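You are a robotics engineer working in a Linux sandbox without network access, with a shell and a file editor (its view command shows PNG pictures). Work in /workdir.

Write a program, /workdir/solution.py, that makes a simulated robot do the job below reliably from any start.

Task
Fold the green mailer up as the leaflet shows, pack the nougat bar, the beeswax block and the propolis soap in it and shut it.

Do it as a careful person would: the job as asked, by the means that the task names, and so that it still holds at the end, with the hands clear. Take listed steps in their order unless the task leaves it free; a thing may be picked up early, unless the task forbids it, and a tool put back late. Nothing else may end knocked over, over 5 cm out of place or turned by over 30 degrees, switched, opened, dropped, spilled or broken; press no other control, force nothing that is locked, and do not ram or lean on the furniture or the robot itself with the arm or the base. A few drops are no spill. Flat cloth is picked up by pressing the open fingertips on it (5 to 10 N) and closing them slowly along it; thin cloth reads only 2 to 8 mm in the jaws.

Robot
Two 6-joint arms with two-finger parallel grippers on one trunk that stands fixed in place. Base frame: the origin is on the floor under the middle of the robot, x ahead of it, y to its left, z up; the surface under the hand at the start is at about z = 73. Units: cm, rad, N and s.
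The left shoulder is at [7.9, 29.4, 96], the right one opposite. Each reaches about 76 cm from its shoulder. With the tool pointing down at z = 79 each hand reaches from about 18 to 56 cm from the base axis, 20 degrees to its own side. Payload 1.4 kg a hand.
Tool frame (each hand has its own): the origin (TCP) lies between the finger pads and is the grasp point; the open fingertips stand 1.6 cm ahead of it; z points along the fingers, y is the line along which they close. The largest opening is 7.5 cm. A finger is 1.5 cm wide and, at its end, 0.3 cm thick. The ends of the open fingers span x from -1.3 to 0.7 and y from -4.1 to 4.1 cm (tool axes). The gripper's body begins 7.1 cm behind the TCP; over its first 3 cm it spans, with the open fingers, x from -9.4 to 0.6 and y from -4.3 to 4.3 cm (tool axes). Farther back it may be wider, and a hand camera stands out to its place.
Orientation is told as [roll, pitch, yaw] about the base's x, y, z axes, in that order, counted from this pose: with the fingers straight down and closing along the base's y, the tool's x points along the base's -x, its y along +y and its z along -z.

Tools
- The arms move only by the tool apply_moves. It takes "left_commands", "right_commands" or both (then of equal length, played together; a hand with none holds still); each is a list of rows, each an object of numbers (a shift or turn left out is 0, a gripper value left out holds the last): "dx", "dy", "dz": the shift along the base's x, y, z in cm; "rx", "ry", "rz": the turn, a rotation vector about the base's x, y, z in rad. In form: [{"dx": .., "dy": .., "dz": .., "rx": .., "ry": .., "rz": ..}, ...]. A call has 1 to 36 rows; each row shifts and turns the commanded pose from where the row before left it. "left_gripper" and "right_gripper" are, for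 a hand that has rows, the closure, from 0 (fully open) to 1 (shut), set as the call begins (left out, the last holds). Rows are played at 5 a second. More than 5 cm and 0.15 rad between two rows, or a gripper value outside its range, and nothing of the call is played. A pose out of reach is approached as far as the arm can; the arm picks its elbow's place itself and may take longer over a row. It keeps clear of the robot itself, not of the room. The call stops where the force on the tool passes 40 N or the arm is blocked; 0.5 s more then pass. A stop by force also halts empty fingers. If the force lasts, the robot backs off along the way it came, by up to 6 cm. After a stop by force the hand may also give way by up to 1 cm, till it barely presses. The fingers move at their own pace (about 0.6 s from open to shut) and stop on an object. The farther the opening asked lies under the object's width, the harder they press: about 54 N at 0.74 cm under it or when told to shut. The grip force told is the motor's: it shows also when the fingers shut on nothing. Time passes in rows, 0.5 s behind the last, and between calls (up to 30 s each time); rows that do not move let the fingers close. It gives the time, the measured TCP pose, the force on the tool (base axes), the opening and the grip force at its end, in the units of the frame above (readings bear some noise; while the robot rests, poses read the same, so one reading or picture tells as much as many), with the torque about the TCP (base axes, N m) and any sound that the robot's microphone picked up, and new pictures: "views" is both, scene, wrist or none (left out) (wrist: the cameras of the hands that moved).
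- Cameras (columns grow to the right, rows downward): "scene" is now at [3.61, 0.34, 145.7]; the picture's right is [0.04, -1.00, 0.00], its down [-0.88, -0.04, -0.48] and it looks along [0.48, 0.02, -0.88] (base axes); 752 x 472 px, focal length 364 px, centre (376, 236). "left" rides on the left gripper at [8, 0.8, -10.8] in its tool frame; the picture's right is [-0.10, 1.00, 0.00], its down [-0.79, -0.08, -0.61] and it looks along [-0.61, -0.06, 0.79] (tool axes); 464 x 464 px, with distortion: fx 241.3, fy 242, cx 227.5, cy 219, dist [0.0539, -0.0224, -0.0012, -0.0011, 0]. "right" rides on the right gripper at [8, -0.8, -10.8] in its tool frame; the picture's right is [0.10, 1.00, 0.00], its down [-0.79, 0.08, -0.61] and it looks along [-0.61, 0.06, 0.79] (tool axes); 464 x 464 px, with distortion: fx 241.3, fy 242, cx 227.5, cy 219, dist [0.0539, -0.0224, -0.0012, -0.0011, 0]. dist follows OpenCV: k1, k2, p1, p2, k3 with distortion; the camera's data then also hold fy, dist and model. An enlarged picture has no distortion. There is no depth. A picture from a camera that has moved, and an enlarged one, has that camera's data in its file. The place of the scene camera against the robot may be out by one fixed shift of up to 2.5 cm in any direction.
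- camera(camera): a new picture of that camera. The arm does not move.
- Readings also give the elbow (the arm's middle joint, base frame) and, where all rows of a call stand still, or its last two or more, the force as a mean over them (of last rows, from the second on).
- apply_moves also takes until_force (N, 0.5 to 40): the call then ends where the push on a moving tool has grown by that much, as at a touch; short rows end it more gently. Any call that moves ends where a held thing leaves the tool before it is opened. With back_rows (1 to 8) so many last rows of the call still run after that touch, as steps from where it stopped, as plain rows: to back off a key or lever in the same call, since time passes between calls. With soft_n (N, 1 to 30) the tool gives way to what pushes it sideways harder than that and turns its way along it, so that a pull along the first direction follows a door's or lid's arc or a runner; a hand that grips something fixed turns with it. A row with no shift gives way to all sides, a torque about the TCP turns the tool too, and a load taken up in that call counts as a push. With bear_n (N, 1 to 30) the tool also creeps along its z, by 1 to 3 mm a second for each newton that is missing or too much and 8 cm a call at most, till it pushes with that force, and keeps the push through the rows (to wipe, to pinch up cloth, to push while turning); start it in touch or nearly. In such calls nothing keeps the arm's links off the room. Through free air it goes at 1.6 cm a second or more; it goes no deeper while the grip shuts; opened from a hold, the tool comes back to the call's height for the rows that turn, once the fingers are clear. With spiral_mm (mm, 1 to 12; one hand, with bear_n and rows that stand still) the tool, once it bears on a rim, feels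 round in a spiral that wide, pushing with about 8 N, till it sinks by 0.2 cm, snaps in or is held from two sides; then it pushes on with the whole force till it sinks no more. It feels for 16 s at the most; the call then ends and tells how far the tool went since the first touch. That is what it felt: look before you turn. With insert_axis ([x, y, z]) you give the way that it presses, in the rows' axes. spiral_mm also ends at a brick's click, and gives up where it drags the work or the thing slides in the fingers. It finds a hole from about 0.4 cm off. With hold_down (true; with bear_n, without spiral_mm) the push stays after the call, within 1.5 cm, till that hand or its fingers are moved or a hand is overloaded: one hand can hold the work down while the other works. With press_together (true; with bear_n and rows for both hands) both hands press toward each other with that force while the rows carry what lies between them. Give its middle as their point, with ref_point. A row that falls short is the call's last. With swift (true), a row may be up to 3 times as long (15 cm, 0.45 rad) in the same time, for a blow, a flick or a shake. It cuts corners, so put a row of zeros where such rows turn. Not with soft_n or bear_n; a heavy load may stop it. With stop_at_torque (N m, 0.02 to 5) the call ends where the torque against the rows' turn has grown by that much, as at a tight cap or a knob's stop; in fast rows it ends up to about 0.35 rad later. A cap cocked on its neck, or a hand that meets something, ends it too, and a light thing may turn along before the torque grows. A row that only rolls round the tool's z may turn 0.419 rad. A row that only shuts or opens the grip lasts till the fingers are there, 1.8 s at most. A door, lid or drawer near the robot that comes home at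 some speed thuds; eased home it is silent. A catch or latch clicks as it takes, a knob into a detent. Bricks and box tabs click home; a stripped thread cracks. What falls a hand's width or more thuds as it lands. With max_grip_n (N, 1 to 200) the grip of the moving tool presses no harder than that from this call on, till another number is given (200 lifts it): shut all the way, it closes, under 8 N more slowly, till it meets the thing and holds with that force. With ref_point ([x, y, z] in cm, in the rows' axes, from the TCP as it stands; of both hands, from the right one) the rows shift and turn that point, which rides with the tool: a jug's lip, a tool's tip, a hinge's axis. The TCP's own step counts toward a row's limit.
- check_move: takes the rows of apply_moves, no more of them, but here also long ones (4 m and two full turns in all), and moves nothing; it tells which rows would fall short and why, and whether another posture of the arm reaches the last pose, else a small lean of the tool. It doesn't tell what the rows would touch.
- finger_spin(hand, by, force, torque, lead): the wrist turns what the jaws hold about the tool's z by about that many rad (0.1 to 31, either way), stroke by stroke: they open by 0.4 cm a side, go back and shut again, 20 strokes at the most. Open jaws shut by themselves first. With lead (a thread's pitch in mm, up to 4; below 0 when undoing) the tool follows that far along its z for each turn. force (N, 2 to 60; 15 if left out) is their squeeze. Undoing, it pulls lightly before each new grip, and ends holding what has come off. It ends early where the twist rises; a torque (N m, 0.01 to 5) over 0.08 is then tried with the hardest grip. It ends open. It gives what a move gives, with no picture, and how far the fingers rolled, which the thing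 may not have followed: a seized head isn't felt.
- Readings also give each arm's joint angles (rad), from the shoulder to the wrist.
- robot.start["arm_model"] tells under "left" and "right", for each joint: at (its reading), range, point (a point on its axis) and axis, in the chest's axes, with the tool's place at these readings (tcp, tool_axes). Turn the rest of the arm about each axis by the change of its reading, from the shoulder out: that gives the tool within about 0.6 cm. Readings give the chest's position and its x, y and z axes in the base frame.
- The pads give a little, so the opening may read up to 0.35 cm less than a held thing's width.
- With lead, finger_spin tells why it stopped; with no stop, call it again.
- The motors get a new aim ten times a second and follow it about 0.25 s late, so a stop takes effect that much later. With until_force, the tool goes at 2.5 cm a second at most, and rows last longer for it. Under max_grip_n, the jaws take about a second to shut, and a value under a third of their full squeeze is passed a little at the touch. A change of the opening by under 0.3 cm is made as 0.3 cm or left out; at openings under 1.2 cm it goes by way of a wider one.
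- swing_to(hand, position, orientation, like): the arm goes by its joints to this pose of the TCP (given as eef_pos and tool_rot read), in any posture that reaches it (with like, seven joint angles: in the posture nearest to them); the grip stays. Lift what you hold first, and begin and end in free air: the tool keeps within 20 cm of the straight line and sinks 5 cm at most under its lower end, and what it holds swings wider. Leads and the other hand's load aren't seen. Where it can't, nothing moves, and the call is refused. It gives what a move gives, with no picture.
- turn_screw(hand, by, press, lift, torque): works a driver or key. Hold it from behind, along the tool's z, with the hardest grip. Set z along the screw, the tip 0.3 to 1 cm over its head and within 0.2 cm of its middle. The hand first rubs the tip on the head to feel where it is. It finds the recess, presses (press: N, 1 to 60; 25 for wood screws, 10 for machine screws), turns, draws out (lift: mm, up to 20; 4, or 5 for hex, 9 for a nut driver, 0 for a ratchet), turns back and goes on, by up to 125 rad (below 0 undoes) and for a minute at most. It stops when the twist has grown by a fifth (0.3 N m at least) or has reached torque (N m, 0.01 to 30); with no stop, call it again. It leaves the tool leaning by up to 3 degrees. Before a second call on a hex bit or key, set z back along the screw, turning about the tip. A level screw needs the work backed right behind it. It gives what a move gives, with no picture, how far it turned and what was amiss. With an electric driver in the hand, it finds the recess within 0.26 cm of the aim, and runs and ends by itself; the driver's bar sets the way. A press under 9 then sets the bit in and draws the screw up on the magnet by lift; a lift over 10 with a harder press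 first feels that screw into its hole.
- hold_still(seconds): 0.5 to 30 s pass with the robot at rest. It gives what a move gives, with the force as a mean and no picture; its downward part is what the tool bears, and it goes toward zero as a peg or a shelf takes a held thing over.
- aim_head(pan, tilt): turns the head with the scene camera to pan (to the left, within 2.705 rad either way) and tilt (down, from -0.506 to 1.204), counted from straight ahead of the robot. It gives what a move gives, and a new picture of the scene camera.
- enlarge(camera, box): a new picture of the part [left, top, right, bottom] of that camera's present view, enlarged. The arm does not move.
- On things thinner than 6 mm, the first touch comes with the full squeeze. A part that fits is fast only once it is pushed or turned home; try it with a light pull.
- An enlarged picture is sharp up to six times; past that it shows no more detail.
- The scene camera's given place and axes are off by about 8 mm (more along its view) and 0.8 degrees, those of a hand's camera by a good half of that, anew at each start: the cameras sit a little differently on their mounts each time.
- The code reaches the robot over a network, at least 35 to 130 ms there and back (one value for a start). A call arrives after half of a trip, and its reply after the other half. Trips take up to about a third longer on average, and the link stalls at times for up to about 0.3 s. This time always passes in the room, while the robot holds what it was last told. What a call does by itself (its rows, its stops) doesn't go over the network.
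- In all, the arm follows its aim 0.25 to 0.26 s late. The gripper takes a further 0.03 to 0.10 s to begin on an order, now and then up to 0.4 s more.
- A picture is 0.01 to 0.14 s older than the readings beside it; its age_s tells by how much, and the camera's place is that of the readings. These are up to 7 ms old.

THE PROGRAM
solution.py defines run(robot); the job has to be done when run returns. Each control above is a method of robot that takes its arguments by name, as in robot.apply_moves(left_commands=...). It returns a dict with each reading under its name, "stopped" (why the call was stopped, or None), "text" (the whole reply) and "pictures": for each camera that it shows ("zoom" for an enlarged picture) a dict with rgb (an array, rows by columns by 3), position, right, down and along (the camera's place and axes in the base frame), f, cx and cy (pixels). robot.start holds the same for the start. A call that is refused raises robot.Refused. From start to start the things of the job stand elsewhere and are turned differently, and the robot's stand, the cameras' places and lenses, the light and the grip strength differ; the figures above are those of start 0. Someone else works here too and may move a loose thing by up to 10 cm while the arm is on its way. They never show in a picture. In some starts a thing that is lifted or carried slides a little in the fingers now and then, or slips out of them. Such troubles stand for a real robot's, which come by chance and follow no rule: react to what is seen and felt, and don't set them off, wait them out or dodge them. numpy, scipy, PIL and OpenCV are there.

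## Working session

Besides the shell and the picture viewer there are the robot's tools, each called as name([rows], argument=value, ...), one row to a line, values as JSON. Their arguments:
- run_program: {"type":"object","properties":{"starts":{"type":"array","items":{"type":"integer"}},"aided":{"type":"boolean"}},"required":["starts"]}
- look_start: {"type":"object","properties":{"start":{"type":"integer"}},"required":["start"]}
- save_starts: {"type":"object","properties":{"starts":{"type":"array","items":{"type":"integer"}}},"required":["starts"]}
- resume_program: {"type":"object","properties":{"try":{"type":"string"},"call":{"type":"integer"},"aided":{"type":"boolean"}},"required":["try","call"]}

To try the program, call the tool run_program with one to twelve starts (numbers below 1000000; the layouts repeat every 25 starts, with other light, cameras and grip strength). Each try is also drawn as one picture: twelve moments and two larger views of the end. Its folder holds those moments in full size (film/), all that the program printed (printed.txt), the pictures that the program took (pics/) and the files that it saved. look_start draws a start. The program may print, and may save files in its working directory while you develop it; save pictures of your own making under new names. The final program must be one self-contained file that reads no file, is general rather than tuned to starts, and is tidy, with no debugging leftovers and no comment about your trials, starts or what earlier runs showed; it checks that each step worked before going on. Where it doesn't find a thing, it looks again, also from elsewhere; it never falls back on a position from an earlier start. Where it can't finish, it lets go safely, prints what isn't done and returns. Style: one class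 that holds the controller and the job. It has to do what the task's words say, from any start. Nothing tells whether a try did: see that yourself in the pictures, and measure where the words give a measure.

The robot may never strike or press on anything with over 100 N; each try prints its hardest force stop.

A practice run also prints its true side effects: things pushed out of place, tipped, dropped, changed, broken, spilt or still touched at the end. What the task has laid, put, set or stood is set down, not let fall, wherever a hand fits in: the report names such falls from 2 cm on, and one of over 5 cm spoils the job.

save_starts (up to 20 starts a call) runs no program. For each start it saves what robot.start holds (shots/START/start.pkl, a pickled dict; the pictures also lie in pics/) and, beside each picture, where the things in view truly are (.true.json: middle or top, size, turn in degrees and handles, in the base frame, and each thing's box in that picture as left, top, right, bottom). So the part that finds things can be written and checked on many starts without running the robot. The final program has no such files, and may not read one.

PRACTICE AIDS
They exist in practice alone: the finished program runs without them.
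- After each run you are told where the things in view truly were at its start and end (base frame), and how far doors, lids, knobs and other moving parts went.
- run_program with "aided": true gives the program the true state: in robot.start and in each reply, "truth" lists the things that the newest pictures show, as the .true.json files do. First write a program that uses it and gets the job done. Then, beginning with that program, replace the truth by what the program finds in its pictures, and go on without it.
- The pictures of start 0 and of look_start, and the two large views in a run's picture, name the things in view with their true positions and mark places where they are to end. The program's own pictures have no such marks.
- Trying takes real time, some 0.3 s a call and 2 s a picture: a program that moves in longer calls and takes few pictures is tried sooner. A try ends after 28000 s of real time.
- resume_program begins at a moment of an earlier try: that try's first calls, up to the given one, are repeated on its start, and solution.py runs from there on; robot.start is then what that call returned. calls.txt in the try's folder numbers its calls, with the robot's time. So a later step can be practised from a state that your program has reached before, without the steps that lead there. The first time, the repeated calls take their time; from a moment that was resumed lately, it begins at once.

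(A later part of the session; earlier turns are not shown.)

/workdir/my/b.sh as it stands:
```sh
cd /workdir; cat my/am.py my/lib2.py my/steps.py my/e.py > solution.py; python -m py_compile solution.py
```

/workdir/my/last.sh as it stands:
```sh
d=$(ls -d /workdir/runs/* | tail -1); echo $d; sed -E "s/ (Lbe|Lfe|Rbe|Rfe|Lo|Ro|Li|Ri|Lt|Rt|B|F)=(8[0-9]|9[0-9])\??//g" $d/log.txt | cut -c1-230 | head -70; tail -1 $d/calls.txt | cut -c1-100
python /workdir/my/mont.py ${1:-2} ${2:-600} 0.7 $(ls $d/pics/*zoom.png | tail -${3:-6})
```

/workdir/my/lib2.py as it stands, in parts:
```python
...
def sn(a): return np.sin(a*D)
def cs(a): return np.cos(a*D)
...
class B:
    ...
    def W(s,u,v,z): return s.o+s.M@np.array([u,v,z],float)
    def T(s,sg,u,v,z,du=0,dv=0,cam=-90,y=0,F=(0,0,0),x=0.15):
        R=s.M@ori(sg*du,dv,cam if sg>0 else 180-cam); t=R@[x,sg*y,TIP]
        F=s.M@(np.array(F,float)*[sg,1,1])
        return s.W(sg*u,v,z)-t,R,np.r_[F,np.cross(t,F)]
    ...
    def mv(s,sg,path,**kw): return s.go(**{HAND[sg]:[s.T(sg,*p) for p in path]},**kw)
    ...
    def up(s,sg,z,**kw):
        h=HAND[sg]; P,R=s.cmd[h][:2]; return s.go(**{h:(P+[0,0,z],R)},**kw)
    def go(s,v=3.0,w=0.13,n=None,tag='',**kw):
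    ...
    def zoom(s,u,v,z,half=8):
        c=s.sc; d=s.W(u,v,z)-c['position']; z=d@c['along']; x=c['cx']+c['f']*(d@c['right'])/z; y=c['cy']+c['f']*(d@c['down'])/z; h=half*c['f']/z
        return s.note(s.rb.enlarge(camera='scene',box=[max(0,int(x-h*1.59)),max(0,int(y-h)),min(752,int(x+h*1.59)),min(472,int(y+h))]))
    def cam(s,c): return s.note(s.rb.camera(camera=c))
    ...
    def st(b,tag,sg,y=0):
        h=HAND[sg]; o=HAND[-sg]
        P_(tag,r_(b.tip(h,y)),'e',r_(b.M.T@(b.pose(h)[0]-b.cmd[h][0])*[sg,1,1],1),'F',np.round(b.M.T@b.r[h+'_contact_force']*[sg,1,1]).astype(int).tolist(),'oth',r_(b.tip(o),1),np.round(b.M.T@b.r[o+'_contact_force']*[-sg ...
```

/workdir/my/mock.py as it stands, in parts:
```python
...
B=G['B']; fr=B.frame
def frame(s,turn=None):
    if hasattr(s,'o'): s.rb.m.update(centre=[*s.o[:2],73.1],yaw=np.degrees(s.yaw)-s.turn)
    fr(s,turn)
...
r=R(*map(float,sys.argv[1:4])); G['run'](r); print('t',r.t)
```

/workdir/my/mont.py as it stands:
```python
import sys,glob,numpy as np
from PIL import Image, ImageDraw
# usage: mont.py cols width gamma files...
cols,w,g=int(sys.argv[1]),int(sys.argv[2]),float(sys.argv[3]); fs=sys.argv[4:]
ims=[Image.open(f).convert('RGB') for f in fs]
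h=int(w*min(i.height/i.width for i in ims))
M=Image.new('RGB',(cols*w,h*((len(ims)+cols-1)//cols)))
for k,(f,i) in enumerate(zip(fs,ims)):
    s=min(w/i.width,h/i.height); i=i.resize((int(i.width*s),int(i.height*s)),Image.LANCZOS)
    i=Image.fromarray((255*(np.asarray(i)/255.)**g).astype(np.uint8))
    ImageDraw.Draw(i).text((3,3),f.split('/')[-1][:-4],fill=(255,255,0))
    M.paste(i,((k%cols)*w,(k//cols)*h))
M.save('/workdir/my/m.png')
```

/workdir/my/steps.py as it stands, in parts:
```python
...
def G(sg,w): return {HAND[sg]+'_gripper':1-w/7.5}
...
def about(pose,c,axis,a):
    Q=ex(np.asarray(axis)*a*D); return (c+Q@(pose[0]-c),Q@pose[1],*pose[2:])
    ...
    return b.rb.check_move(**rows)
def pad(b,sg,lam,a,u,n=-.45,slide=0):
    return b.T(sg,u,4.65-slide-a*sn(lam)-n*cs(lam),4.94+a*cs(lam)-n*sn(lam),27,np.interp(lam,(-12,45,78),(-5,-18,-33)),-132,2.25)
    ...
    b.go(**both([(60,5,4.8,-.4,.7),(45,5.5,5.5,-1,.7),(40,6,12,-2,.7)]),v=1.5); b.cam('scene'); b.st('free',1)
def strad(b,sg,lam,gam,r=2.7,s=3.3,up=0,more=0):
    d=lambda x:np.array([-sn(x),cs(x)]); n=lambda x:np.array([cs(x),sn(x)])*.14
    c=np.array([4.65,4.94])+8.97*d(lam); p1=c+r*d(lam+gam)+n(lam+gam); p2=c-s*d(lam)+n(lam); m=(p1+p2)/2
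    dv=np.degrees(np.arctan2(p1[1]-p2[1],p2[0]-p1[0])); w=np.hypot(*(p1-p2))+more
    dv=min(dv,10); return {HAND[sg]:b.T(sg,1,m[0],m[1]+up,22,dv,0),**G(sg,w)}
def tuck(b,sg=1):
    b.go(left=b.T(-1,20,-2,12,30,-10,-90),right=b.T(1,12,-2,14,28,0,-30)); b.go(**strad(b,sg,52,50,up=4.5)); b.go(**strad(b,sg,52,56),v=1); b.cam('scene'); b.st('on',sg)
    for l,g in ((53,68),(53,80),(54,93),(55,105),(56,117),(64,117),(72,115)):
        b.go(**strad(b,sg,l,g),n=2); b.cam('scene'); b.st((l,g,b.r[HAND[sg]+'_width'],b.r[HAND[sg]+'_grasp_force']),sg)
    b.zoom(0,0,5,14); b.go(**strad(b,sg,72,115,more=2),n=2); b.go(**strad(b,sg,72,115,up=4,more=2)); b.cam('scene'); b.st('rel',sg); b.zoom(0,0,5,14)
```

resume_program(try="068_start15", call=273, aided=true)

```text
start 15: the program ran to its end; ended at 405 s after 17 calls; force stops 0; side effects: none; picture: runs/072_start15/film.png
truly, at the start (base frame, cm): green mailer middle [45.6, -4.2, 73.1], turned -12.0 degrees; nougat bar middle [41.9, 25.3, 73.8], turned 0.0 degrees; green mailer inside top [45.6, -3.8, 73.3], turned -12.0 degrees; beeswax block middle [56.5, 21.8, 73.8], turned 171.0 degrees; propolis soap middle [33.4, -20.3, 73.9], turned -162.0 degrees; green mailer left front ear middle [34.4, -8.9, 73.1], turned to -0.0 degrees (shut 90.0, open 0.0); green mailer front wall middle [44.1, -11.0, 73.1], turned to 0.0 degrees (shut 90.0, open 0.0); green mailer left outer wall middle [35.0, -2.0, 73.1], turned to -0.0 degrees (shut 90.0, open 0.0); green mailer left wall top middle [32.3, -1.5, 73.1], turned to -0.0 degrees (shut 90.0, open 0.0); green mailer left inner wall middle [29.7, -0.9, 73.1], turned to 0.0 degrees (shut 90.0, open 0.0); green mailer right front ear middle [53.9,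 -12.9, 73.1], turned to -0.0 degrees (shut 90.0, open 0.0); green mailer left lid wing middle [39.7, 11.4, 73.1], turned to 0.0 degrees (shut 90.0, open 0.0); green mailer left back ear middle [37.2, 4.6, 73.1], turned to 0.0 degrees (shut 90.0, open 0.0); green mailer back wall middle [47.0, 2.8, 73.1], turned to -0.0 degrees (shut 90.0, open 0.0); green mailer right outer wall middle [56.1, -6.3, 73.1], turned to -0.0 degrees (shut 90.0, open 0.0); green mailer right wall top middle [58.8, -6.9, 73.1], turned to -0.0 degrees (shut 90.0, open 0.0)
truly, at the end (base frame, cm): green mailer middle [36.5, -0.7, 73.1], turned -85.0 degrees; nougat bar middle [39.6, -1.1, 74.1], turned -85.0 degrees; green mailer inside top [36.9, -0.7, 73.3], turned -85.0 degrees; beeswax block middle [34.8, 1.5, 74.1], turned 96.0 degrees; propolis soap middle [35.6, -4.1, 74.2], turned -84.0 degrees; green mailer left lid wing middle [36.9, 7.2, 81.4], turned to 69.7 degrees (shut 90.0, open 0.0); green mailer right lid wing middle [38.3, -8.4, 81.4], turned to 69.7 degrees (shut 90.0, open 0.0); green mailer left wall top middle [35.8, 7.3, 78.0], turned to 88.6 degrees (shut 90.0, open 0.0); green mailer right wall top middle [37.2, -8.7, 77.9], turned to 93.7 degrees (shut 90.0, open 0.0); green mailer left outer wall middle [35.7, 7.6, 75.6], turned to 89.4 degrees (shut 90.0, open 0.0); green mailer right outer wall middle [37.2, -9.0, 75.6], turned to 89.4 degrees (shut 90.0, open 0.0); green mailer left back ear middle [38.4, 7.5, 75.4], turned to 89.4 degrees (shut 90.0, open 0.0); green mailer left inner wall middle [35.8, 6.9, 75.6], turned to 90.5 degrees (shut 90.0, open 0.0); green mailer right inner wall middle [37.2, -8.3, 75.6], turned to 85.4 degrees (shut 90.0, open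 0.0); green mailer right front ear middle [34.5, -8.9, 75.4], turned to 89.3 degrees (shut 90.0, open 0.0); green mailer lid middle [39.1, -0.5, 82.0], turned to 24.1 degrees (shut 90.0, open 0.0)
truly, parts that move: green mailer left front ear turns from 90 (shut) to 0 (open) degrees: -0 at the start, -0 to 89.4 on the way, 89.3 at the end; green mailer front wall turns from 90 (shut) to 0 (open) degrees: 0 at the start, 0 to 0 on the way, 0 at the end; green mailer left outer wall turns from 90 (shut) to 0 (open) degrees: -0 at the start, -0 to 89.5 on the way, 89.4 at the end; green mailer left wall top turns from 90 (shut) to 0 (open) degrees: -0 at the start, -0 to 88.6 on the way, 88.6 at the end; green mailer left inner wall turns from 90 (shut) to 0 (open) degrees: 0 at the start, 0 to 91.5 on the way, 90.5 at the end; green mailer right front ear turns from 90 (shut) to 0 (open) degrees: -0 at the start, -0 to 89.3 on the way, 89.3 at the end; green mailer left lid wing turns from 90 (shut) to 0 (open) degrees: 0 at the start, 0 to 111.4 on the way, 69.7 at the end; green mailer left back ear turns from 90 (shut) to 0 (open) degrees: 0 at the start, 0 to 89.4 on the way, 89.4 at the end
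```

```bash
cd /workdir; bash my/last.sh 3 500 3
```

```text
/workdir/runs/072_start15
squeeze [5.69,5.45,11.96] e [0.4,-0.0,-0.1] F [2,3,0] oth [5.6,5.5,12.0] [2,-4,1] | M[0.0,0.0,0.1] 0 t0 Lw=100 L=-11 Rw=100 T=50
10 [5.55,2.36,11.13] e [0.2,0.2,-0.1] F [1,5,-2] oth [5.6,2.4,11.0] [-1,3,-1] | M[0.0,-1.0,0.2] 0 t0 Lw=102 Rw=101 T=50
30 [5.4,0.42,9.49] e [0.0,0.3,0.0] F [0,2,1] oth [5.5,0.3,9.4] [-1,4,-1] | M[0.0,-1.3,0.1] 0 t0 Lw=103 L=19 Rw=102 T=50
45 [5.38,-0.27,8.21] e [-0.1,0.5,0.4] F [-1,4,1] oth [5.4,-0.4,8.1] [2,2,2] | M[0.0,-1.3,0.1] 0 t0 Lw=104 L=31 Rw=102 T=50
60 [5.58,-0.73,6.98] e [-0.2,0.5,0.6] F [-1,4,0] oth [5.4,-0.8,6.8] [-1,3,1] | M[0.0,-1.3,0.1] 0 t0 Lw=105 L=44 Rw=101 T=50
78 [5.36,-0.66,6.37] e [-0.5,1.1,1.5] F [10,-6,19] oth [5.3,-0.7,6.1] [3,0,9] | M[-0.2,-1.2,0.1] 1 t0 Lw=111 L=49 Rw=104 T=50
free [13.61,0.28,9.6] e [0.2,-0.0,-0.1] F [-1,0,-2] oth [13.5,0.4,9.6] [-1,3,-2] | M[-0.1,-2.2,0.1] 1 t0 Lw=70 L=24 Rw=70 T=50
290 404.5 s enlarge
```

View /workdir/my/m.png

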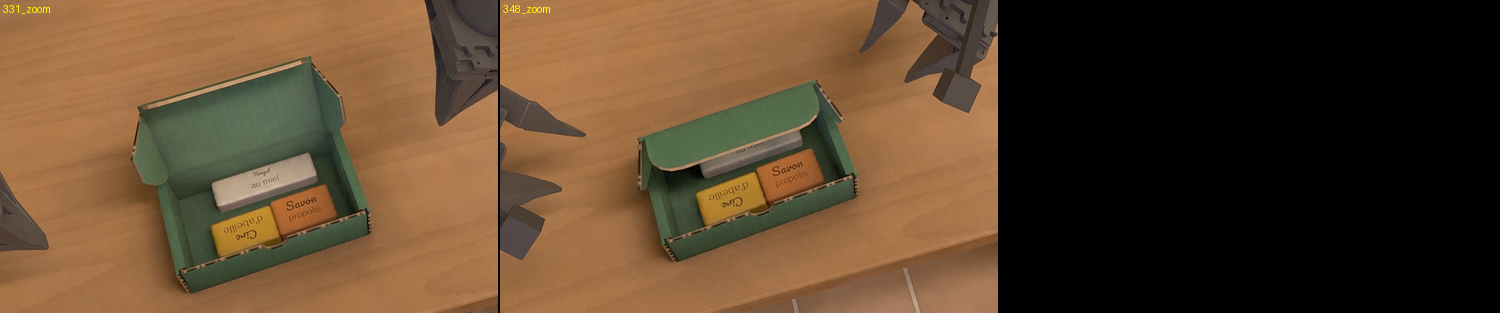

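```bash
cd /workdir; python - <<'EOF'
s=open('my/steps.py').read()
i=s.index('def pad('); j=s.index('def strad')
s=s[:i]+'''def pad(b,sg,lam,a,u,n=-.45,slide=0,dv=-3,cam=-132,du=27):
    return b.T(sg,u,4.65-slide-a*sn(lam)-n*cs(lam),4.94+a*cs(lam)-n*sn(lam),du,dv,cam,2.25)
def paddles(b,lam=-12,end=55):
    both=lambda L:dict(left=[pad(b,-1,*p) for p in L],right=[pad(b,1,*p) for p in L])
    b.go(**both([(lam,8.5,12,-1.7),(lam,8.5,10,-2.2),(lam,8.5,7.4,-2)]),**G(1,4.5),**G(-1,4.5)); b.go(**both([(lam,8.5,6.3,-1),(lam,8.3,3.9,-.5)]),v=.7); b.cam('scene'); b.st('squeeze',1)
    for p in ((4,7.9,3.9,-.45,.2,-12),(22,7.4,4,-.45,.5,-21),(42,6.9,4.1,-.4,.8,-29),(end,6.6,4.8,-.3,1,-15,-110,30)): b.go(**both([p]),v=.7); b.cam('scene'); b.st(p[0],1)
    b.go(left=pad(b,-1,end,6.6,5,-.3,1,-5,-95,36),right=[pad(b,1,end,6.6,6,-1.5,1,-10,-95,30),b.T(1,12,-2,14,28,-5,-60)],v=1.5); b.cam('scene'); b.st('free',-1)
'''+s[j:]
s=s.replace("b.go(left=b.T(-1,20,-2,12,30,-10,-90),right=b.T(1,12,-2,14,28,0,-30));","b.go(right=b.T(1,10,-2,14,28,0,-10));").replace("b.T(sg,1,m[0],m[1]+up,22,dv,0)","b.T(sg,2,m[0],m[1]+up,25,dv,0)")
open('my/steps.py','w').write(s)
EOF
bash my/b.sh; python my/mock.py 39 0 -90 2>&1 | grep margin
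```

```text
(no output)
```

resume_program(try="068_start15", call=273, aided=true)

```text
start 15: the program ran to its end; ended at 403 s after 15 calls; force stops 0; side effects: parcel lid is still touched; picture: runs/073_start15/film.png
truly, at the start (base frame, cm): green mailer middle [45.6, -4.2, 73.1], turned -12.0 degrees; nougat bar middle [41.9, 25.3, 73.8], turned 0.0 degrees; green mailer inside top [45.6, -3.8, 73.3], turned -12.0 degrees; beeswax block middle [56.5, 21.8, 73.8], turned 171.0 degrees; propolis soap middle [33.4, -20.3, 73.9], turned -162.0 degrees; green mailer left front ear middle [34.4, -8.9, 73.1], turned to -0.0 degrees (shut 90.0, open 0.0); green mailer front wall middle [44.1, -11.0, 73.1], turned to 0.0 degrees (shut 90.0, open 0.0); green mailer left outer wall middle [35.0, -2.0, 73.1], turned to -0.0 degrees (shut 90.0, open 0.0); green mailer left wall top middle [32.3, -1.5, 73.1], turned to -0.0 degrees (shut 90.0, open 0.0); green mailer left inner wall middle [29.7, -0.9, 73.1], turned to 0.0 degrees (shut 90.0, open 0.0); green mailer right front ear middle [53.9, -12.9, 73.1], turned to -0.0 degrees (shut 90.0, open 0.0); green mailer left lid wing middle [39.7, 11.4, 73.1], turned to 0.0 degrees (shut 90.0, open 0.0); green mailer left back ear middle [37.2, 4.6, 73.1], turned to 0.0 degrees (shut 90.0, open 0.0); green mailer back wall middle [47.0, 2.8, 73.1], turned to -0.0 degrees (shut 90.0, open 0.0); green mailer right outer wall middle [56.1, -6.3, 73.1], turned to -0.0 degrees (shut 90.0, open 0.0); green mailer right wall top middle [58.8, -6.9, 73.1], turned to -0.0 degrees (shut 90.0, open 0.0)
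truly, at the end (base frame, cm): green mailer middle [34.4, -1.2, 73.1], turned -83.0 degrees; nougat bar middle [37.5, -1.5, 74.1], turned -83.0 degrees; green mailer inside top [34.8, -1.1, 73.3], turned -83.0 degrees; beeswax block middle [32.8, 1.0, 74.1], turned 98.0 degrees; propolis soap middle [33.6, -4.6, 74.2], turned -82.0 degrees; green mailer left lid wing middle [34.6, 6.7, 81.5], turned to 69.6 degrees (shut 90.0, open 0.0); green mailer left wall top middle [33.4, 6.8, 78.0], turned to 87.7 degrees (shut 90.0, open 0.0); green mailer left inner wall middle [33.4, 6.4, 75.7], turned to 91.5 degrees (shut 90.0, open 0.0); green mailer left outer wall middle [33.3, 7.1, 75.6], turned to 89.4 degrees (shut 90.0, open 0.0); green mailer lid middle [37.1, -0.8, 82.1], turned to 21.7 degrees (shut 90.0, open 0.0); green mailer right lid wing middle [36.5, -8.6, 81.5], turned to 74.4 degrees (shut 90.0, open 0.0); green mailer left front ear middle [30.7, 6.5, 75.4], turned to 89.3 degrees (shut 90.0, open 0.0); green mailer tuck flap middle [33.4, -1.3, 86.8], turned to 50.1 degrees (shut 90.0, open 0.0); green mailer back wall middle [38.9, -0.6, 75.6], turned to 91.6 degrees (shut 90.0, open 0.0); green mailer right wall top middle [35.4, -9.1, 78.0], turned to 80.7 degrees (shut 90.0, open 0.0); green mailer front wall middle [29.7, -1.7, 75.5], turned to 89.5 degrees (shut 90.0, open 0.0)
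truly, parts that move: green mailer left front ear turns from 90 (shut) to 0 (open) degrees: -0 at the start, -0 to 89.3 on the way, 89.3 at the end; green mailer front wall turns from 90 (shut) to 0 (open) degrees: 0 at the start, 0 to 89.5 on the way, 89.5 at the end; green mailer left outer wall turns from 90 (shut) to 0 (open) degrees: -0 at the start, -0 to 89.4 on the way, 89.4 at the end; green mailer left wall top turns from 90 (shut) to 0 (open) degrees: -0 at the start, -0 to 87.7 on the way, 87.7 at the end; green mailer left inner wall turns from 90 (shut) to 0 (open) degrees: 0 at the start, 0 to 91.5 on the way, 91.5 at the end; green mailer right front ear turns from 90 (shut) to 0 (open) degrees: -0 at the start, -0 to -0 on the way, -0 at the end; green mailer left lid wing turns from 90 (shut) to 0 (open) degrees: 0 at the start, 0 to 104.8 on the way, 69.6 at the end; green mailer left back ear turns from 90 (shut) to 0 (open) degrees: 0 at the start, 0 to 0 on the way, 0 at the end
```

```bash
cd /workdir; bash my/last.sh 3 500 3
```

```text
/workdir/runs/073_start15
squeeze [5.78,5.4,12.01] e [0.3,-0.1,-0.1] F [1,3,0] oth [5.7,5.4,12.0] [0,3,1] | M[0.0,0.0,0.1] 0 t0 Lw=99 L=-11 Rw=96 T=50
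4 [5.63,3.09,11.76] e [0.2,0.1,-0.0] F [1,5,-1] oth [5.6,3.1,11.7] [-1,4,0] | M[0.0,-0.9,0.2] 0 t0 Lw=101 Rw=101 T=50
22 [5.56,0.71,10.7] e [0.1,0.2,-0.1] F [0,3,0] oth [5.6,0.6,10.6] [0,3,-1] | M[-0.0,-1.5,0.1] 0 t0 Lw=103 L=14 Rw=102 T=50
42 [5.52,-1.22,9.26] e [0.1,0.4,0.3] F [-1,0,1] oth [5.5,-1.3,9.1] [1,2,0] | M[0.1,-2.1,0.1] 0 t0 Lw=105 L=28 Rw=102 T=50
55 [6.21,-1.73,8.21] e [-0.3,0.5,0.4] F [-1,0,1] oth [6.2,-1.8,8.2] [-2,1,2] | M[0.0,-2.3,0.1] 0 t0 Lw=85 L=40 Rw=86 T=50
free [6.56,-1.52,7.89] e [-0.2,0.2,0.2] F [0,0,1] oth [12.0,-2.1,13.9] [0,0,-1] | M[0.3,-4.3,0.1] 3 t0 Lw=70 L=22 Rw=74 T=50
288 403.3 s enlarge
```

View /workdir/my/m.png

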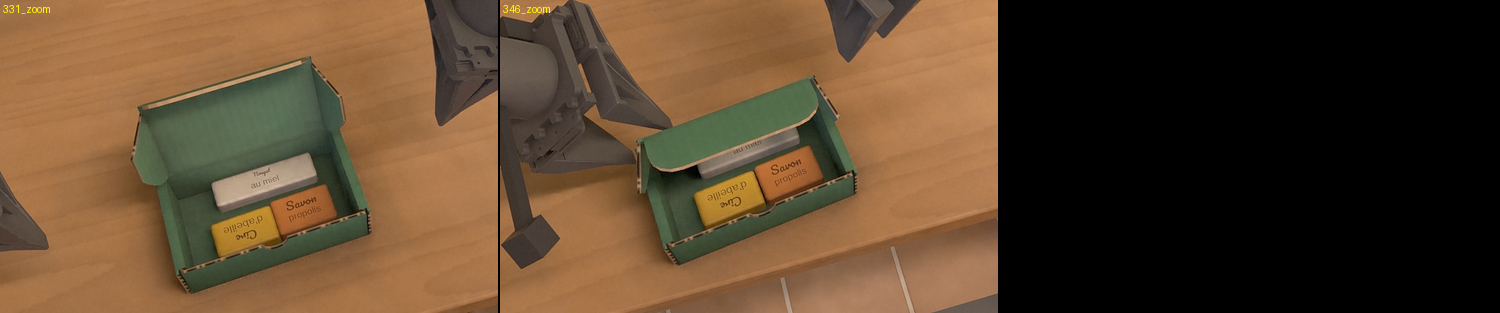

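```bash
cd /workdir
python - <<'EOF'
s=open('my/steps.py').read()
i=s.index('def pad('); j=s.index('def strad')
s=s[:i]+'''def pad(b,sg,lam,r,u,off=0,gam=55,w=5.6):
    d=lambda x:np.array([-sn(x),cs(x)]); n=lambda x:np.array([cs(x),sn(x)])
    p=np.array([4.65,4.94])+8.97*d(lam)+r*d(lam+gam)+(.4+off)*n(lam+gam)
    return about(b.T(sg,u-w*cs(50),*p,50,0,-90,w/2),b.W(0,*p),b.M[:,0],.65*lam)
def paddles(b,lam=-12,end=53):
    both=lambda L:dict(left=[pad(b,-1,*p) for p in L],right=[pad(b,1,*p) for p in L])
    b.go(**both([(lam,3,16,1.2),(lam,3,10.5,1.2)]),**G(1,5.6),**G(-1,5.6)); b.go(**both([(lam,3,8,1),(lam,3,6.6,.5)]),v=.7); b.cam('scene'); b.st('squeeze',1); b.zoom(0,0,5,14)
    for P in (((-3,3,6.6),(6,2.9,6.6)),((18,2.5,6.6),(30,2.1,6.6)),((42,1.7,6.7),(end,1.4,7))): b.go(**both(P),v=.7); b.cam('scene'); b.st(P[-1][0],1)
    b.go(right=[pad(b,1,end,1.4,8,1),pad(b,1,end,1.4,14,2),b.T(1,12,-2,14,35,-5,-50)],v=1.5); b.cam('scene'); b.st('free',-1)
'''+s[j:]
s=s.replace("        b.go(**strad(b,sg,l,g),n=2);","        if l==64: b.up(-sg,1); b.mv(-sg,[(15,-2,12,45,-10,-90)])\n        b.go(**strad(b,sg,l,g),n=2);")
open('my/steps.py','w').write(s)
EOF
bash my/b.sh; python my/mock.py 39 0 -90 2>&1 | grep margin
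```

```text
(no output)
```

resume_program(try="068_start15", call=273, aided=true)

```text
start 15: the program ran to its end; ended at 419 s after 39 calls; force stops 0; side effects: parcel flap is still touched; picture: runs/074_start15/film.png
truly, at the start (base frame, cm): green mailer middle [45.6, -4.2, 73.1], turned -12.0 degrees; nougat bar middle [41.9, 25.3, 73.8], turned 0.0 degrees; green mailer inside top [45.6, -3.8, 73.3], turned -12.0 degrees; beeswax block middle [56.5, 21.8, 73.8], turned 171.0 degrees; propolis soap middle [33.4, -20.3, 73.9], turned -162.0 degrees; green mailer left front ear middle [34.4, -8.9, 73.1], turned to -0.0 degrees (shut 90.0, open 0.0); green mailer front wall middle [44.1, -11.0, 73.1], turned to 0.0 degrees (shut 90.0, open 0.0); green mailer left outer wall middle [35.0, -2.0, 73.1], turned to -0.0 degrees (shut 90.0, open 0.0); green mailer left wall top middle [32.3, -1.5, 73.1], turned to -0.0 degrees (shut 90.0, open 0.0); green mailer left inner wall middle [29.7, -0.9, 73.1], turned to 0.0 degrees (shut 90.0, open 0.0); green mailer right front ear middle [53.9, -12.9, 73.1], turned to -0.0 degrees (shut 90.0, open 0.0); green mailer left lid wing middle [39.7, 11.4, 73.1], turned to 0.0 degrees (shut 90.0, open 0.0); green mailer left back ear middle [37.2, 4.6, 73.1], turned to 0.0 degrees (shut 90.0, open 0.0); green mailer back wall middle [47.0, 2.8, 73.1], turned to -0.0 degrees (shut 90.0, open 0.0); green mailer right outer wall middle [56.1, -6.3, 73.1], turned to -0.0 degrees (shut 90.0, open 0.0); green mailer right wall top middle [58.8, -6.9, 73.1], turned to -0.0 degrees (shut 90.0, open 0.0)
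truly, at the end (base frame, cm): green mailer middle [40.5, -0.6, 73.1], turned -82.0 degrees; nougat bar middle [43.5, -0.8, 74.1], turned -83.0 degrees; green mailer inside top [40.9, -0.6, 73.3], turned -82.0 degrees; beeswax block middle [38.5, 1.5, 74.1], turned 98.0 degrees; propolis soap middle [39.5, -4.0, 74.2], turned -82.0 degrees; green mailer tuck flap middle [35.4, -1.3, 81.6], turned to 55.3 degrees (shut 90.0, open 0.0); green mailer lid middle [41.1, -0.5, 80.2], turned to 58.3 degrees (shut 90.0, open 0.0); green mailer right lid wing middle [41.2, -7.8, 78.8], turned to 87.5 degrees (shut 90.0, open 0.0); green mailer front wall middle [35.8, -1.2, 75.5], turned to 89.5 degrees (shut 90.0, open 0.0); green mailer right wall top middle [41.5, -8.6, 78.0], turned to 80.7 degrees (shut 90.0, open 0.0); green mailer right front ear middle [38.9, -8.9, 75.4], turned to 89.4 degrees (shut 90.0, open 0.0); green mailer right inner wall middle [41.5, -8.2, 75.7], turned to 98.4 degrees (shut 90.0, open 0.0); green mailer right outer wall middle [41.6, -8.9, 75.6], turned to 89.5 degrees (shut 90.0, open 0.0); green mailer left lid wing middle [39.2, 6.6, 78.8], turned to 87.5 degrees (shut 90.0, open 0.0); green mailer left wall top middle [39.4, 7.3, 78.0], turned to 87.7 degrees (shut 90.0, open 0.0); green mailer back wall middle [45.0, 0.0, 75.6], turned to 91.6 degrees (shut 90.0, open 0.0)
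truly, parts that move: green mailer left front ear turns from 90 (shut) to 0 (open) degrees: -0 at the start, -0 to 89.3 on the way, 89.3 at the end; green mailer front wall turns from 90 (shut) to 0 (open) degrees: 0 at the start, 0 to 89.5 on the way, 89.5 at the end; green mailer left outer wall turns from 90 (shut) to 0 (open) degrees: -0 at the start, -0 to 89.4 on the way, 89.4 at the end; green mailer left wall top turns from 90 (shut) to 0 (open) degrees: -0 at the start, -0 to 87.7 on the way, 87.7 at the end; green mailer left inner wall turns from 90 (shut) to 0 (open) degrees: 0 at the start, 0 to 91.5 on the way, 91.5 at the end; green mailer right front ear turns from 90 (shut) to 0 (open) degrees: -0 at the start, -0 to 89.4 on the way, 89.4 at the end; green mailer left lid wing turns from 90 (shut) to 0 (open) degrees: 0 at the start, 0 to 106.2 on the way, 87.5 at the end; green mailer left back ear turns from 90 (shut) to 0 (open) degrees: 0 at the start, 0 to 0 on the way, 0 at the end
```

```bash
cd /workdir; bash my/last.sh 2 500 4
```

```text
/workdir/runs/074_start15
squeeze [5.35,4.87,14.14] e [0.5,0.0,-0.2] F [4,4,0] oth [5.3,4.9,14.2] [3,0,2] | M[0.0,0.0,0.1] 0 t0 Lw=92 L=-12 Rw=90 T=50
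6 [5.25,1.81,13.14] e [0.4,0.3,-0.3] F [4,4,0] oth [5.3,1.7,13.2] [2,3,0] | M[-0.0,-0.1,0.1] 0 t0 Lw=98 L=8 Rw=93 T=50
30 [5.06,-0.9,11.17] e [0.3,0.3,-0.1] F [2,2,0] oth [5.0,-1.2,11.1] [2,3,0] | M[-0.0,-0.1,0.1] 0 t0 Lw=106 L=28 Rw=103 T=60
53 [5.24,-2.73,8.61] e [0.0,0.0,0.1] F [-1,-1,2] oth [5.1,-2.7,8.7] [2,1,1] | M[-0.0,-0.1,0.1] 0 t0 Lw=104 L=46 Rw=94 T=68
free [5.08,-2.73,8.67] e [-0.1,0.0,0.1] F [0,-1,2] oth [12.0,-2.0,14.0] [1,-4,-1] | M[0.1,-0.1,0.1] 0 t0 Lw=102 L=46 Rw=87 T=68
on [2.12,-2.37,9.5] e [0.1,0.0,0.4] F [0,-1,4] oth [5.2,-2.6,8.6] [1,-2,2] | M[0.0,0.0,0.1] 0 t0 Lw=100 L=46 Rw=87 T=67
(53,68,5.02,0.6) [1.96,-2.69,8.96] e [-0.0,-0.3,0.2] F [-1,2,4] oth [5.3,-2.6,8.5] [2,0,1] | M[0.1,-0.0,0.1] 0 t0 Lw=97 L=52 Rw=87 T=64
(53,80,4.73,0.7) [2.07,-2.69,8.6] e [0.1,-0.5,0.1] F [-1,3,1] oth [5.3,-2.6,8.5] [1,0,1] | M[0.2,0.1,0.1] -1 t0 Lw=91 L=56 Rw=87 T=67
(54,93,4.35,0.5) [2.17,-2.65,8.12] e [0.2,-0.6,-0.1] F [-2,3,2] oth [5.4,-2.6,8.5] [0,0,1] | M[0.2,0.2,0.1] 0 t0 Lw=89 L=60 Rw=88 T=70
(55,105,3.97,0.4) [2.18,-2.36,7.9] e [0.2,-0.5,-0.0] F [0,-1,2] oth [5.4,-2.6,8.5] [2,-1,1] | M[0.2,0.7,0.1] 1 t0 Lw=88 L=63 Rw=88 T=70
(56,117,3.45,0.5) [2.14,-1.98,7.69] e [0.1,-0.3,-0.1] F [-1,1,1] oth [5.4,-2.6,8.5] [1,-1,2] | M[0.1,1.4,0.1] 3 t0 Lw=88 L=66 Rw=88 T=70
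(64,117,3.45,0.5) [2.08,-2.17,6.75] e [0.1,-0.2,-0.1] F [0,1,-1] oth [15.0,-1.9,12.0] [0,-1,0] | M[0.1,1.5,0.1] 3 t0 Lw=88 L=73 Rw=88 T=68
(72,115,3.45,0.1) [2.04,-2.09,5.98] e [0.0,0.1,0.1] F [-1,0,3] oth [15.0,-1.9,12.0] [0,-3,0] | M[0.0,1.9,0.1] 4 t0 Lw=88 L=77 Rw=88 T=67
rel [2.06,-2.09,9.74] e [0.1,0.1,-0.2] F [0,0,-1] oth [15.0,-1.9,12.0] [0,-1,0] | M[0.0,1.9,0.1] 4 t0 Lw=88 L=58 Rw=88 T=55
312 419.1 s enlarge
```

View /workdir/my/m.png

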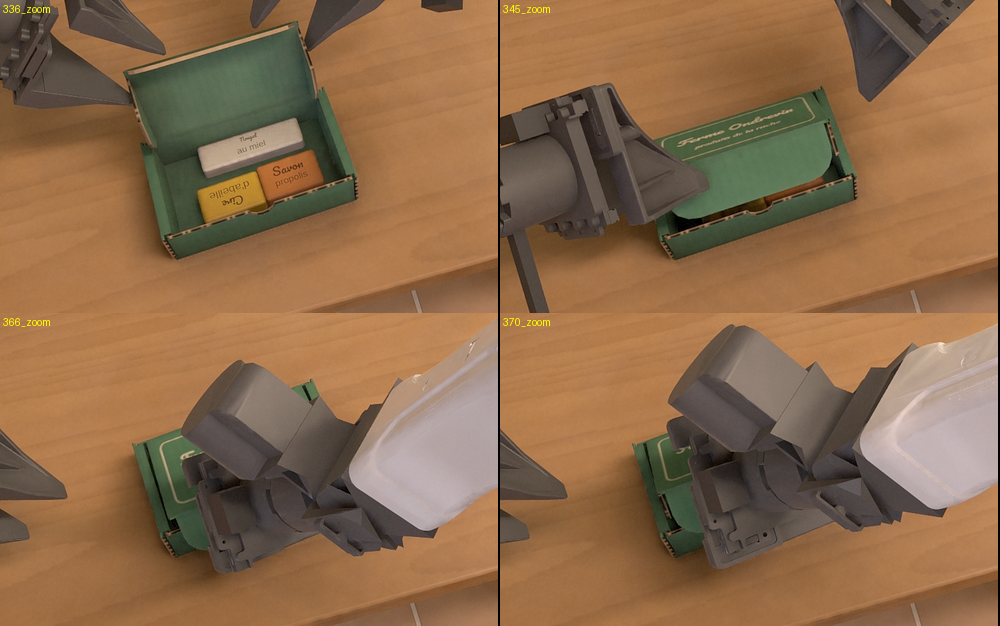

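```bash
cd /workdir
python - <<'EOF'
s=open('my/steps.py').read()
i=s.index('def strad'); 
s=s[:i]+'''def strad(b,sg,lam,w,dv=-8,a=5.0,up=0):
    return {HAND[sg]:b.T(sg,2,4.65-a*sn(lam)+.3*cs(lam),4.94+a*cs(lam)+.3*sn(lam)+up,22,dv,0,-w/2),**G(sg,w)}
def tuck(b,sg=1):
    def st(t): b.cam('scene'); b.st((t,b.r[HAND[sg]+'_width'],b.r[HAND[sg]+'_grasp_force']),sg)
    b.go(right=b.T(1,10,-2,14,28,0,-10)); b.go(**strad(b,sg,55,7.5,up=5.5)); b.go(**strad(b,sg,55,7.5),v=1); st('on')
    for w in (6.5,5.8,5.1,4.4,3.8): b.go(**strad(b,sg,55,w),n=2); st(w)
    b.up(-sg,1); b.mv(-sg,[(15,-2,12,45,-10,-90)])
    for l,dv in ((64,-13),(73,-17)): b.go(**strad(b,sg,l,3.8,dv),n=3); st(l)
    b.go(**strad(b,sg,73,5.5,-8),n=3); st('open'); b.go(**strad(b,sg,80,5.5,3),n=3); st(80); b.go(**strad(b,sg,80,5.5,3,up=4)); st('rel'); b.mv(sg,[(15,-2,12,45,-10,-90)]); b.zoom(0,0,5,14)
def press(b,sg=1):
    o=(20,-10,-30); b.mv(sg,[(2,-3,12,*o),(0,-3,8,*o)],**G(sg,0))
    for z in (6,5.3,4.9,4.6): b.mv(sg,[(0,-3.2,z,*o)],v=.7); b.cam('scene'); b.st(z,sg)
    b.mv(sg,[(0,-3,8,*o),(15,-2,12,45,-10,-90)]); b.rb.hold_still(seconds=3); b.cam('scene'); b.st('end',sg); b.zoom(0,0,5,14)
'''
s=s.replace("def paddles(b,lam=-12,end=53)","def paddles(b,lam=-12,end=58)").replace("(end,1.4,7))","(end,1.7,7.2))").replace("(42,1.7,6.7)","(44,1.9,6.7)")
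open('my/steps.py','w').write(s)
EOF
cat > my/e.py <<'EOF'
def run(robot):
    b=B(robot); b.frame(0); paddles(b); b.frame()
    if b.tr['lid']['now']>35: tuck(b)
    if b.tr['tuck flap']['now']>90: b.frame(); press(b)
EOF
bash my/b.sh; python my/mock.py 39 0 -90 2>&1 | grep margin
```

```text
(no output)
```

resume_program(try="068_start15", call=273, aided=true)

```text
start 15: the program ran to its end; ended at 431 s after 46 calls; force stops 0; side effects: parcel lid is still touched; parcel flap is still touched; picture: runs/075_start15/film.png
truly, at the start (base frame, cm): green mailer middle [45.6, -4.2, 73.1], turned -12.0 degrees; nougat bar middle [41.9, 25.3, 73.8], turned 0.0 degrees; green mailer inside top [45.6, -3.8, 73.3], turned -12.0 degrees; beeswax block middle [56.5, 21.8, 73.8], turned 171.0 degrees; propolis soap middle [33.4, -20.3, 73.9], turned -162.0 degrees; green mailer left front ear middle [34.4, -8.9, 73.1], turned to -0.0 degrees (shut 90.0, open 0.0); green mailer front wall middle [44.1, -11.0, 73.1], turned to 0.0 degrees (shut 90.0, open 0.0); green mailer left outer wall middle [35.0, -2.0, 73.1], turned to -0.0 degrees (shut 90.0, open 0.0); green mailer left wall top middle [32.3, -1.5, 73.1], turned to -0.0 degrees (shut 90.0, open 0.0); green mailer left inner wall middle [29.7, -0.9, 73.1], turned to 0.0 degrees (shut 90.0, open 0.0); green mailer right front ear middle [53.9, -12.9, 73.1], turned to -0.0 degrees (shut 90.0, open 0.0); green mailer left lid wing middle [39.7, 11.4, 73.1], turned to 0.0 degrees (shut 90.0, open 0.0); green mailer left back ear middle [37.2, 4.6, 73.1], turned to 0.0 degrees (shut 90.0, open 0.0); green mailer back wall middle [47.0, 2.8, 73.1], turned to -0.0 degrees (shut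 90.0, open 0.0); green mailer right outer wall middle [56.1, -6.3, 73.1], turned to -0.0 degrees (shut 90.0, open 0.0); green mailer right wall top middle [58.8, -6.9, 73.1], turned to -0.0 degrees (shut 90.0, open 0.0)
truly, at the end (base frame, cm): green mailer middle [37.3, -7.5, 76.2], turned -159.0 degrees; nougat bar middle [37.8, -10.5, 74.8], turned -159.0 degrees; green mailer inside top [37.5, -7.9, 76.0], turned -159.0 degrees; beeswax block middle [39.9, -7.3, 76.9], turned 21.0 degrees; propolis soap middle [34.5, -9.3, 77.0], turned -159.0 degrees; green mailer tuck flap middle [40.7, -16.2, 86.4], turned to 60.2 degrees (shut 90.0, open 0.0); green mailer lid middle [40.4, -15.5, 80.7], turned to 16.4 degrees (shut 90.0, open 0.0); green mailer right lid wing middle [32.6, -17.0, 81.5], turned to 69.2 degrees (shut 90.0, open 0.0); green mailer right wall top middle [31.0, -13.3, 79.8], turned to 94.0 degrees (shut 90.0, open 0.0); green mailer right inner wall middle [30.8, -11.7, 78.0], turned to 85.1 degrees (shut 90.0, open 0.0); green mailer left lid wing middle [47.2, -11.4, 81.5], turned to 68.2 degrees (shut 90.0, open 0.0); green mailer back wall middle [39.2, -12.2, 74.9], turned to 89.8 degrees (shut 90.0, open 0.0); green mailer right outer wall middle [30.1, -12.0, 78.0], turned to 89.4 degrees (shut 90.0, open 0.0); green mailer front wall middle [36.6, -5.7, 81.1], turned to 89.5 degrees (shut 90.0, open 0.0); green mailer right front ear middle [29.7, -9.9, 79.7], turned to 89.3 degrees (shut 90.0, open 0.0); green mailer left wall top middle [46.0, -7.6, 79.8], turned to 87.6 degrees (shut 90.0, open 0.0)
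truly, parts that move: green mailer left front ear turns from 90 (shut) to 0 (open) degrees: -0 at the start, -0 to 89.3 on the way, 89.3 at the end; green mailer front wall turns from 90 (shut) to 0 (open) degrees: 0 at the start, 0 to 89.5 on the way, 89.5 at the end; green mailer left outer wall turns from 90 (shut) to 0 (open) degrees: -0 at the start, -0 to 89.4 on the way, 89.4 at the end; green mailer left wall top turns from 90 (shut) to 0 (open) degrees: -0 at the start, -0 to 87.7 on the way, 87.6 at the end; green mailer left inner wall turns from 90 (shut) to 0 (open) degrees: 0 at the start, 0 to 91.5 on the way, 91.5 at the end; green mailer right front ear turns from 90 (shut) to 0 (open) degrees: -0 at the start, -0 to 89.3 on the way, 89.3 at the end; green mailer left lid wing turns from 90 (shut) to 0 (open) degrees: 0 at the start, 0 to 105.8 on the way, 68.2 at the end; green mailer left back ear turns from 90 (shut) to 0 (open) degrees: 0 at the start, 0 to 0 on the way, 0 at the end
```

```bash
cd /workdir; bash my/last.sh 2 500 2
```

```text
/workdir/runs/075_start15
squeeze [5.34,4.9,14.13] e [0.5,0.1,-0.2] F [4,-2,1] oth [5.3,4.9,14.2] [3,1,1] | M[0.0,0.0,0.1] 0 t0 Lw=92 L=-12 Rw=90 T=50
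6 [5.25,1.79,13.15] e [0.4,0.3,-0.3] F [3,3,-1] oth [5.2,1.7,13.2] [2,5,-2] | M[-0.0,-0.1,0.1] 0 t0 Lw=98 L=8 Rw=93 T=50
30 [5.04,-0.92,11.13] e [0.2,0.2,-0.1] F [2,1,2] oth [5.1,-1.1,11.1] [1,4,-2] | M[-0.0,-0.1,0.1] 0 t0 Lw=106 L=28 Rw=102 T=60
58 [5.42,-3.36,7.85] e [0.0,0.0,0.1] F [-1,1,0] oth [5.2,-3.2,8.0] [1,1,1] | M[0.1,-0.1,0.1] 0 t0 Lw=96 L=49 Rw=91 T=68
free [5.26,-3.23,7.98] e [-0.1,0.1,0.3] F [-1,0,2] oth [12.0,-1.9,14.1] [1,-2,-2] | M[0.1,-0.1,0.1] 0 t0 Lw=96 L=49 Rw=87 T=68
('on',7.51,0.1) [1.93,-2.87,7.7] e [-0.1,0.1,0.2] F [1,-2,2] oth [5.3,-3.1,8.0] [1,0,3] | M[0.0,0.1,0.1] 0 t0 Lw=95 L=50 Rw=87 T=67
(6.5,6.55,3.9) [1.97,-2.34,7.87] e [-0.0,0.1,0.3] F [2,-5,6] oth [5.4,-3.1,8.0] [1,0,3] | M[0.1,-0.0,0.1] -1 t0 Lw=93 L=47 Rw=87 T=74
slipstop
(5.8,5.71,5.2) [1.83,-1.07,8.24] e [-0.2,1.0,0.6] F [2,-1,8] oth [5.4,-3.1,7.9] [0,1,0] | M[0.0,0.0,0.1] -1 t0 Lw=92 L=36 Rw=85 T=91
slipstop
(5.1,5.02,6.9) [1.67,-0.27,8.47] e [-0.3,1.4,0.7] F [2,-1,9] oth [5.4,-3.1,7.9] [1,0,1] | M[-0.1,0.1,0.1] -2 t0 Lw=81 L=28 Rw=80 T=104
slipstop
(4.4,4.32,6.9) [1.57,0.52,8.53] e [-0.4,1.8,0.8] F [0,3,8] oth [5.4,-3.2,7.9] [0,-1,0] | M[-0.2,0.0,0.1] -2 t0 Lw=70 L=22 Rw=74 T=116
slipstop
(3.8,3.74,6.9) [1.48,0.86,8.55] e [-0.5,1.9,0.7] F [-1,3,6] oth [5.4,-3.2,7.9] [0,0,0] | M[-0.3,-0.3,0.1] -1 t0 Lw=70 L=17 Rw=70 T=125
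(64,3.71,4.6) [1.41,0.48,7.98] e [-0.6,1.9,1.0] F [-2,4,6] oth [14.9,-1.8,12.3] [0,-1,-1] | M[-0.3,-0.5,0.1] -1 t0 Lw=70 L=23 Rw=69 T=128
(73,3.68,4.1) [1.35,0.37,7.56] e [-0.6,2.1,1.4] F [1,4,7] oth [14.9,-1.7,12.3] [0,-1,0] | M[-0.3,-0.5,0.1] -1 t0 Lw=69 L=27 Rw=69 T=128
('open',5.54,2.3) [1.57,-1.74,6.82] e [-0.4,0.9,0.5] F [1,1,4] oth [14.9,-1.9,12.2] [0,1,0] | M[-0.5,-2.3,0.1] -4 t0 Lw=68 L=23 Rw=69 T=75
(80,5.54,3.2) [1.71,-1.37,6.55] e [-0.3,1.5,0.3] F [1,-1,5] oth [14.9,-1.9,12.2] [1,2,0] | M[-0.5,-2.3,0.1] -4 t0 Lw=68 L=12 Rw=69 T=87
slipstop
('rel',5.48,0.1) [2.08,-3.07,10.13] e [0.1,-0.1,-0.1] F [1,-2,-1] oth [14.9,-1.8,12.2] [0,0,0] | M[0.2,-3.8,0.1] 0 t0 Lw=68 L=14 Rw=69 T=65
319 430.9 s enlarge
```

View /workdir/my/m.png

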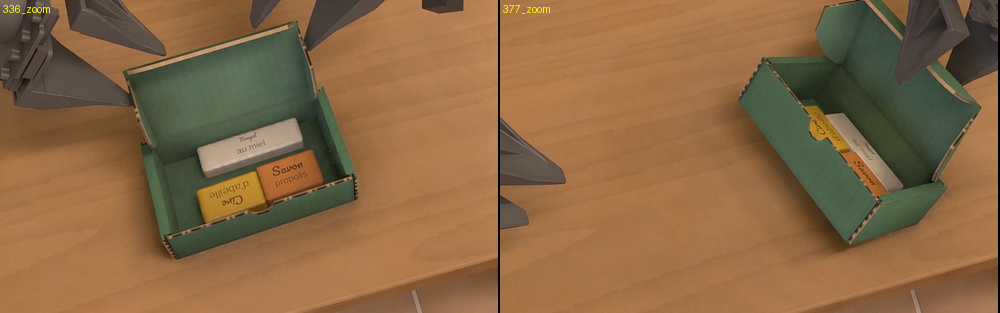

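```bash
cd /workdir
python - <<'EOF'
s=open('my/steps.py').read()
i=s.index('def strad'); j=s.index('def press')
s=s[:i]+'''def flapq(b,sg,lam,gam,r=3.5,Ml=15,up=0,w=6,dv=-18,k=1):
    d=lambda x:np.array([-sn(x),cs(x)]); n=lambda x:np.array([cs(x),sn(x)]); ps=lam+gam
    p=np.array([4.65,4.94])+8.97*d(lam)+r*d(ps)+.3*n(ps)
    Fn=24*D*min(gam-50,.47*gam+5)/r; F=k*(-Fn*n(ps)+d(ps)*(Ml-Fn*(r+8.97*cs(gam)))/(8.97*sn(gam)))
    return {HAND[sg]:b.T(sg,1.5,p[0],p[1]+up,22,dv,0,w/2,(0,*F)),HAND[-sg]:b.T(-sg,-.5,4.8+.45,4,55,5,-90,0,(0,-.85*F[0],0))}
def tuck(b,sg=1):
    h,o=HAND[sg],HAND[-sg]
    def st(t): b.cam('scene'); b.st(t,sg,3)
    b.go(**{h:[b.T(sg,10,-3,14,28,-10,-10),flapq(b,sg,49,68,up=3.5,k=0)[h]]},**G(sg,6)); b.go(**{h:flapq(b,sg,49,68)[h]},v=1); st('on')
    b.go(**{o:[pad(b,-sg,58,1.7,8,1),pad(b,-sg,58,1.7,14,2),b.T(-sg,13,7,8,55,0,-90)]}); b.mv(-sg,[(9,7.5,5,55,5,-90),(-.5,6.5,4,55,5,-90)],**G(-sg,0)); b.go(**flapq(b,sg,49,68),v=1); st('back')
    for p in ((50,85),(51,100),(53,116),(60,116,3.4,24),(68,114,3.2,27)): b.go(**flapq(b,sg,*p),v=.5); st(p[:2])
    b.go(**flapq(b,sg,68,106,3.0,20,k=.3),v=.7); st('ease'); b.go(**{h:b.T(sg,1.5,-5.6,5.8,22,-18,0,3),o:b.T(-sg,-.5,6.3,4,55,5,-90)},v=.7); st('off')
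    b.go(**{h:[b.T(sg,2,-6.5,10,22,-18,0,3)],o:b.T(-sg,14,7,8,55,0,-90)}); st('rel'); b.mv(sg,[(15,-2,14,45,-10,-30)]); b.zoom(0,0,5,14)
'''+s[j:]
open('my/steps.py','w').write(s)
EOF
cat > my/e.py <<'EOF'
def run(robot):
    b=B(robot); b.frame(0); paddles(b); b.frame()
    if b.tr['lid']['now']>35: tuck(b)
    if b.tr['tuck flap']['now']>90: b.frame(); press(b)
EOF
bash my/b.sh; python my/mock.py 39 0 -90 2>&1 | grep margin; grep -c . runs/075_start15/calls.txt;  sed -n '274,290p' runs/075_start15/calls.txt | cut -c1-60
```

```text
319
274 390.1 s camera
275 392.0 s apply_moves
276 394.0 s apply_moves
277 394.1 s camera
278 394.1 s enlarge
279 396.2 s apply_moves
280 396.3 s camera
281 398.0 s apply_moves
282 398.1 s camera
283 400.3 s apply_moves
284 400.3 s camera
285 402.7 s apply_moves
286 402.8 s camera
287 404.5 s apply_moves
288 405.7 s apply_moves
289 407.4 s apply_moves
290 407.5 s camera
```

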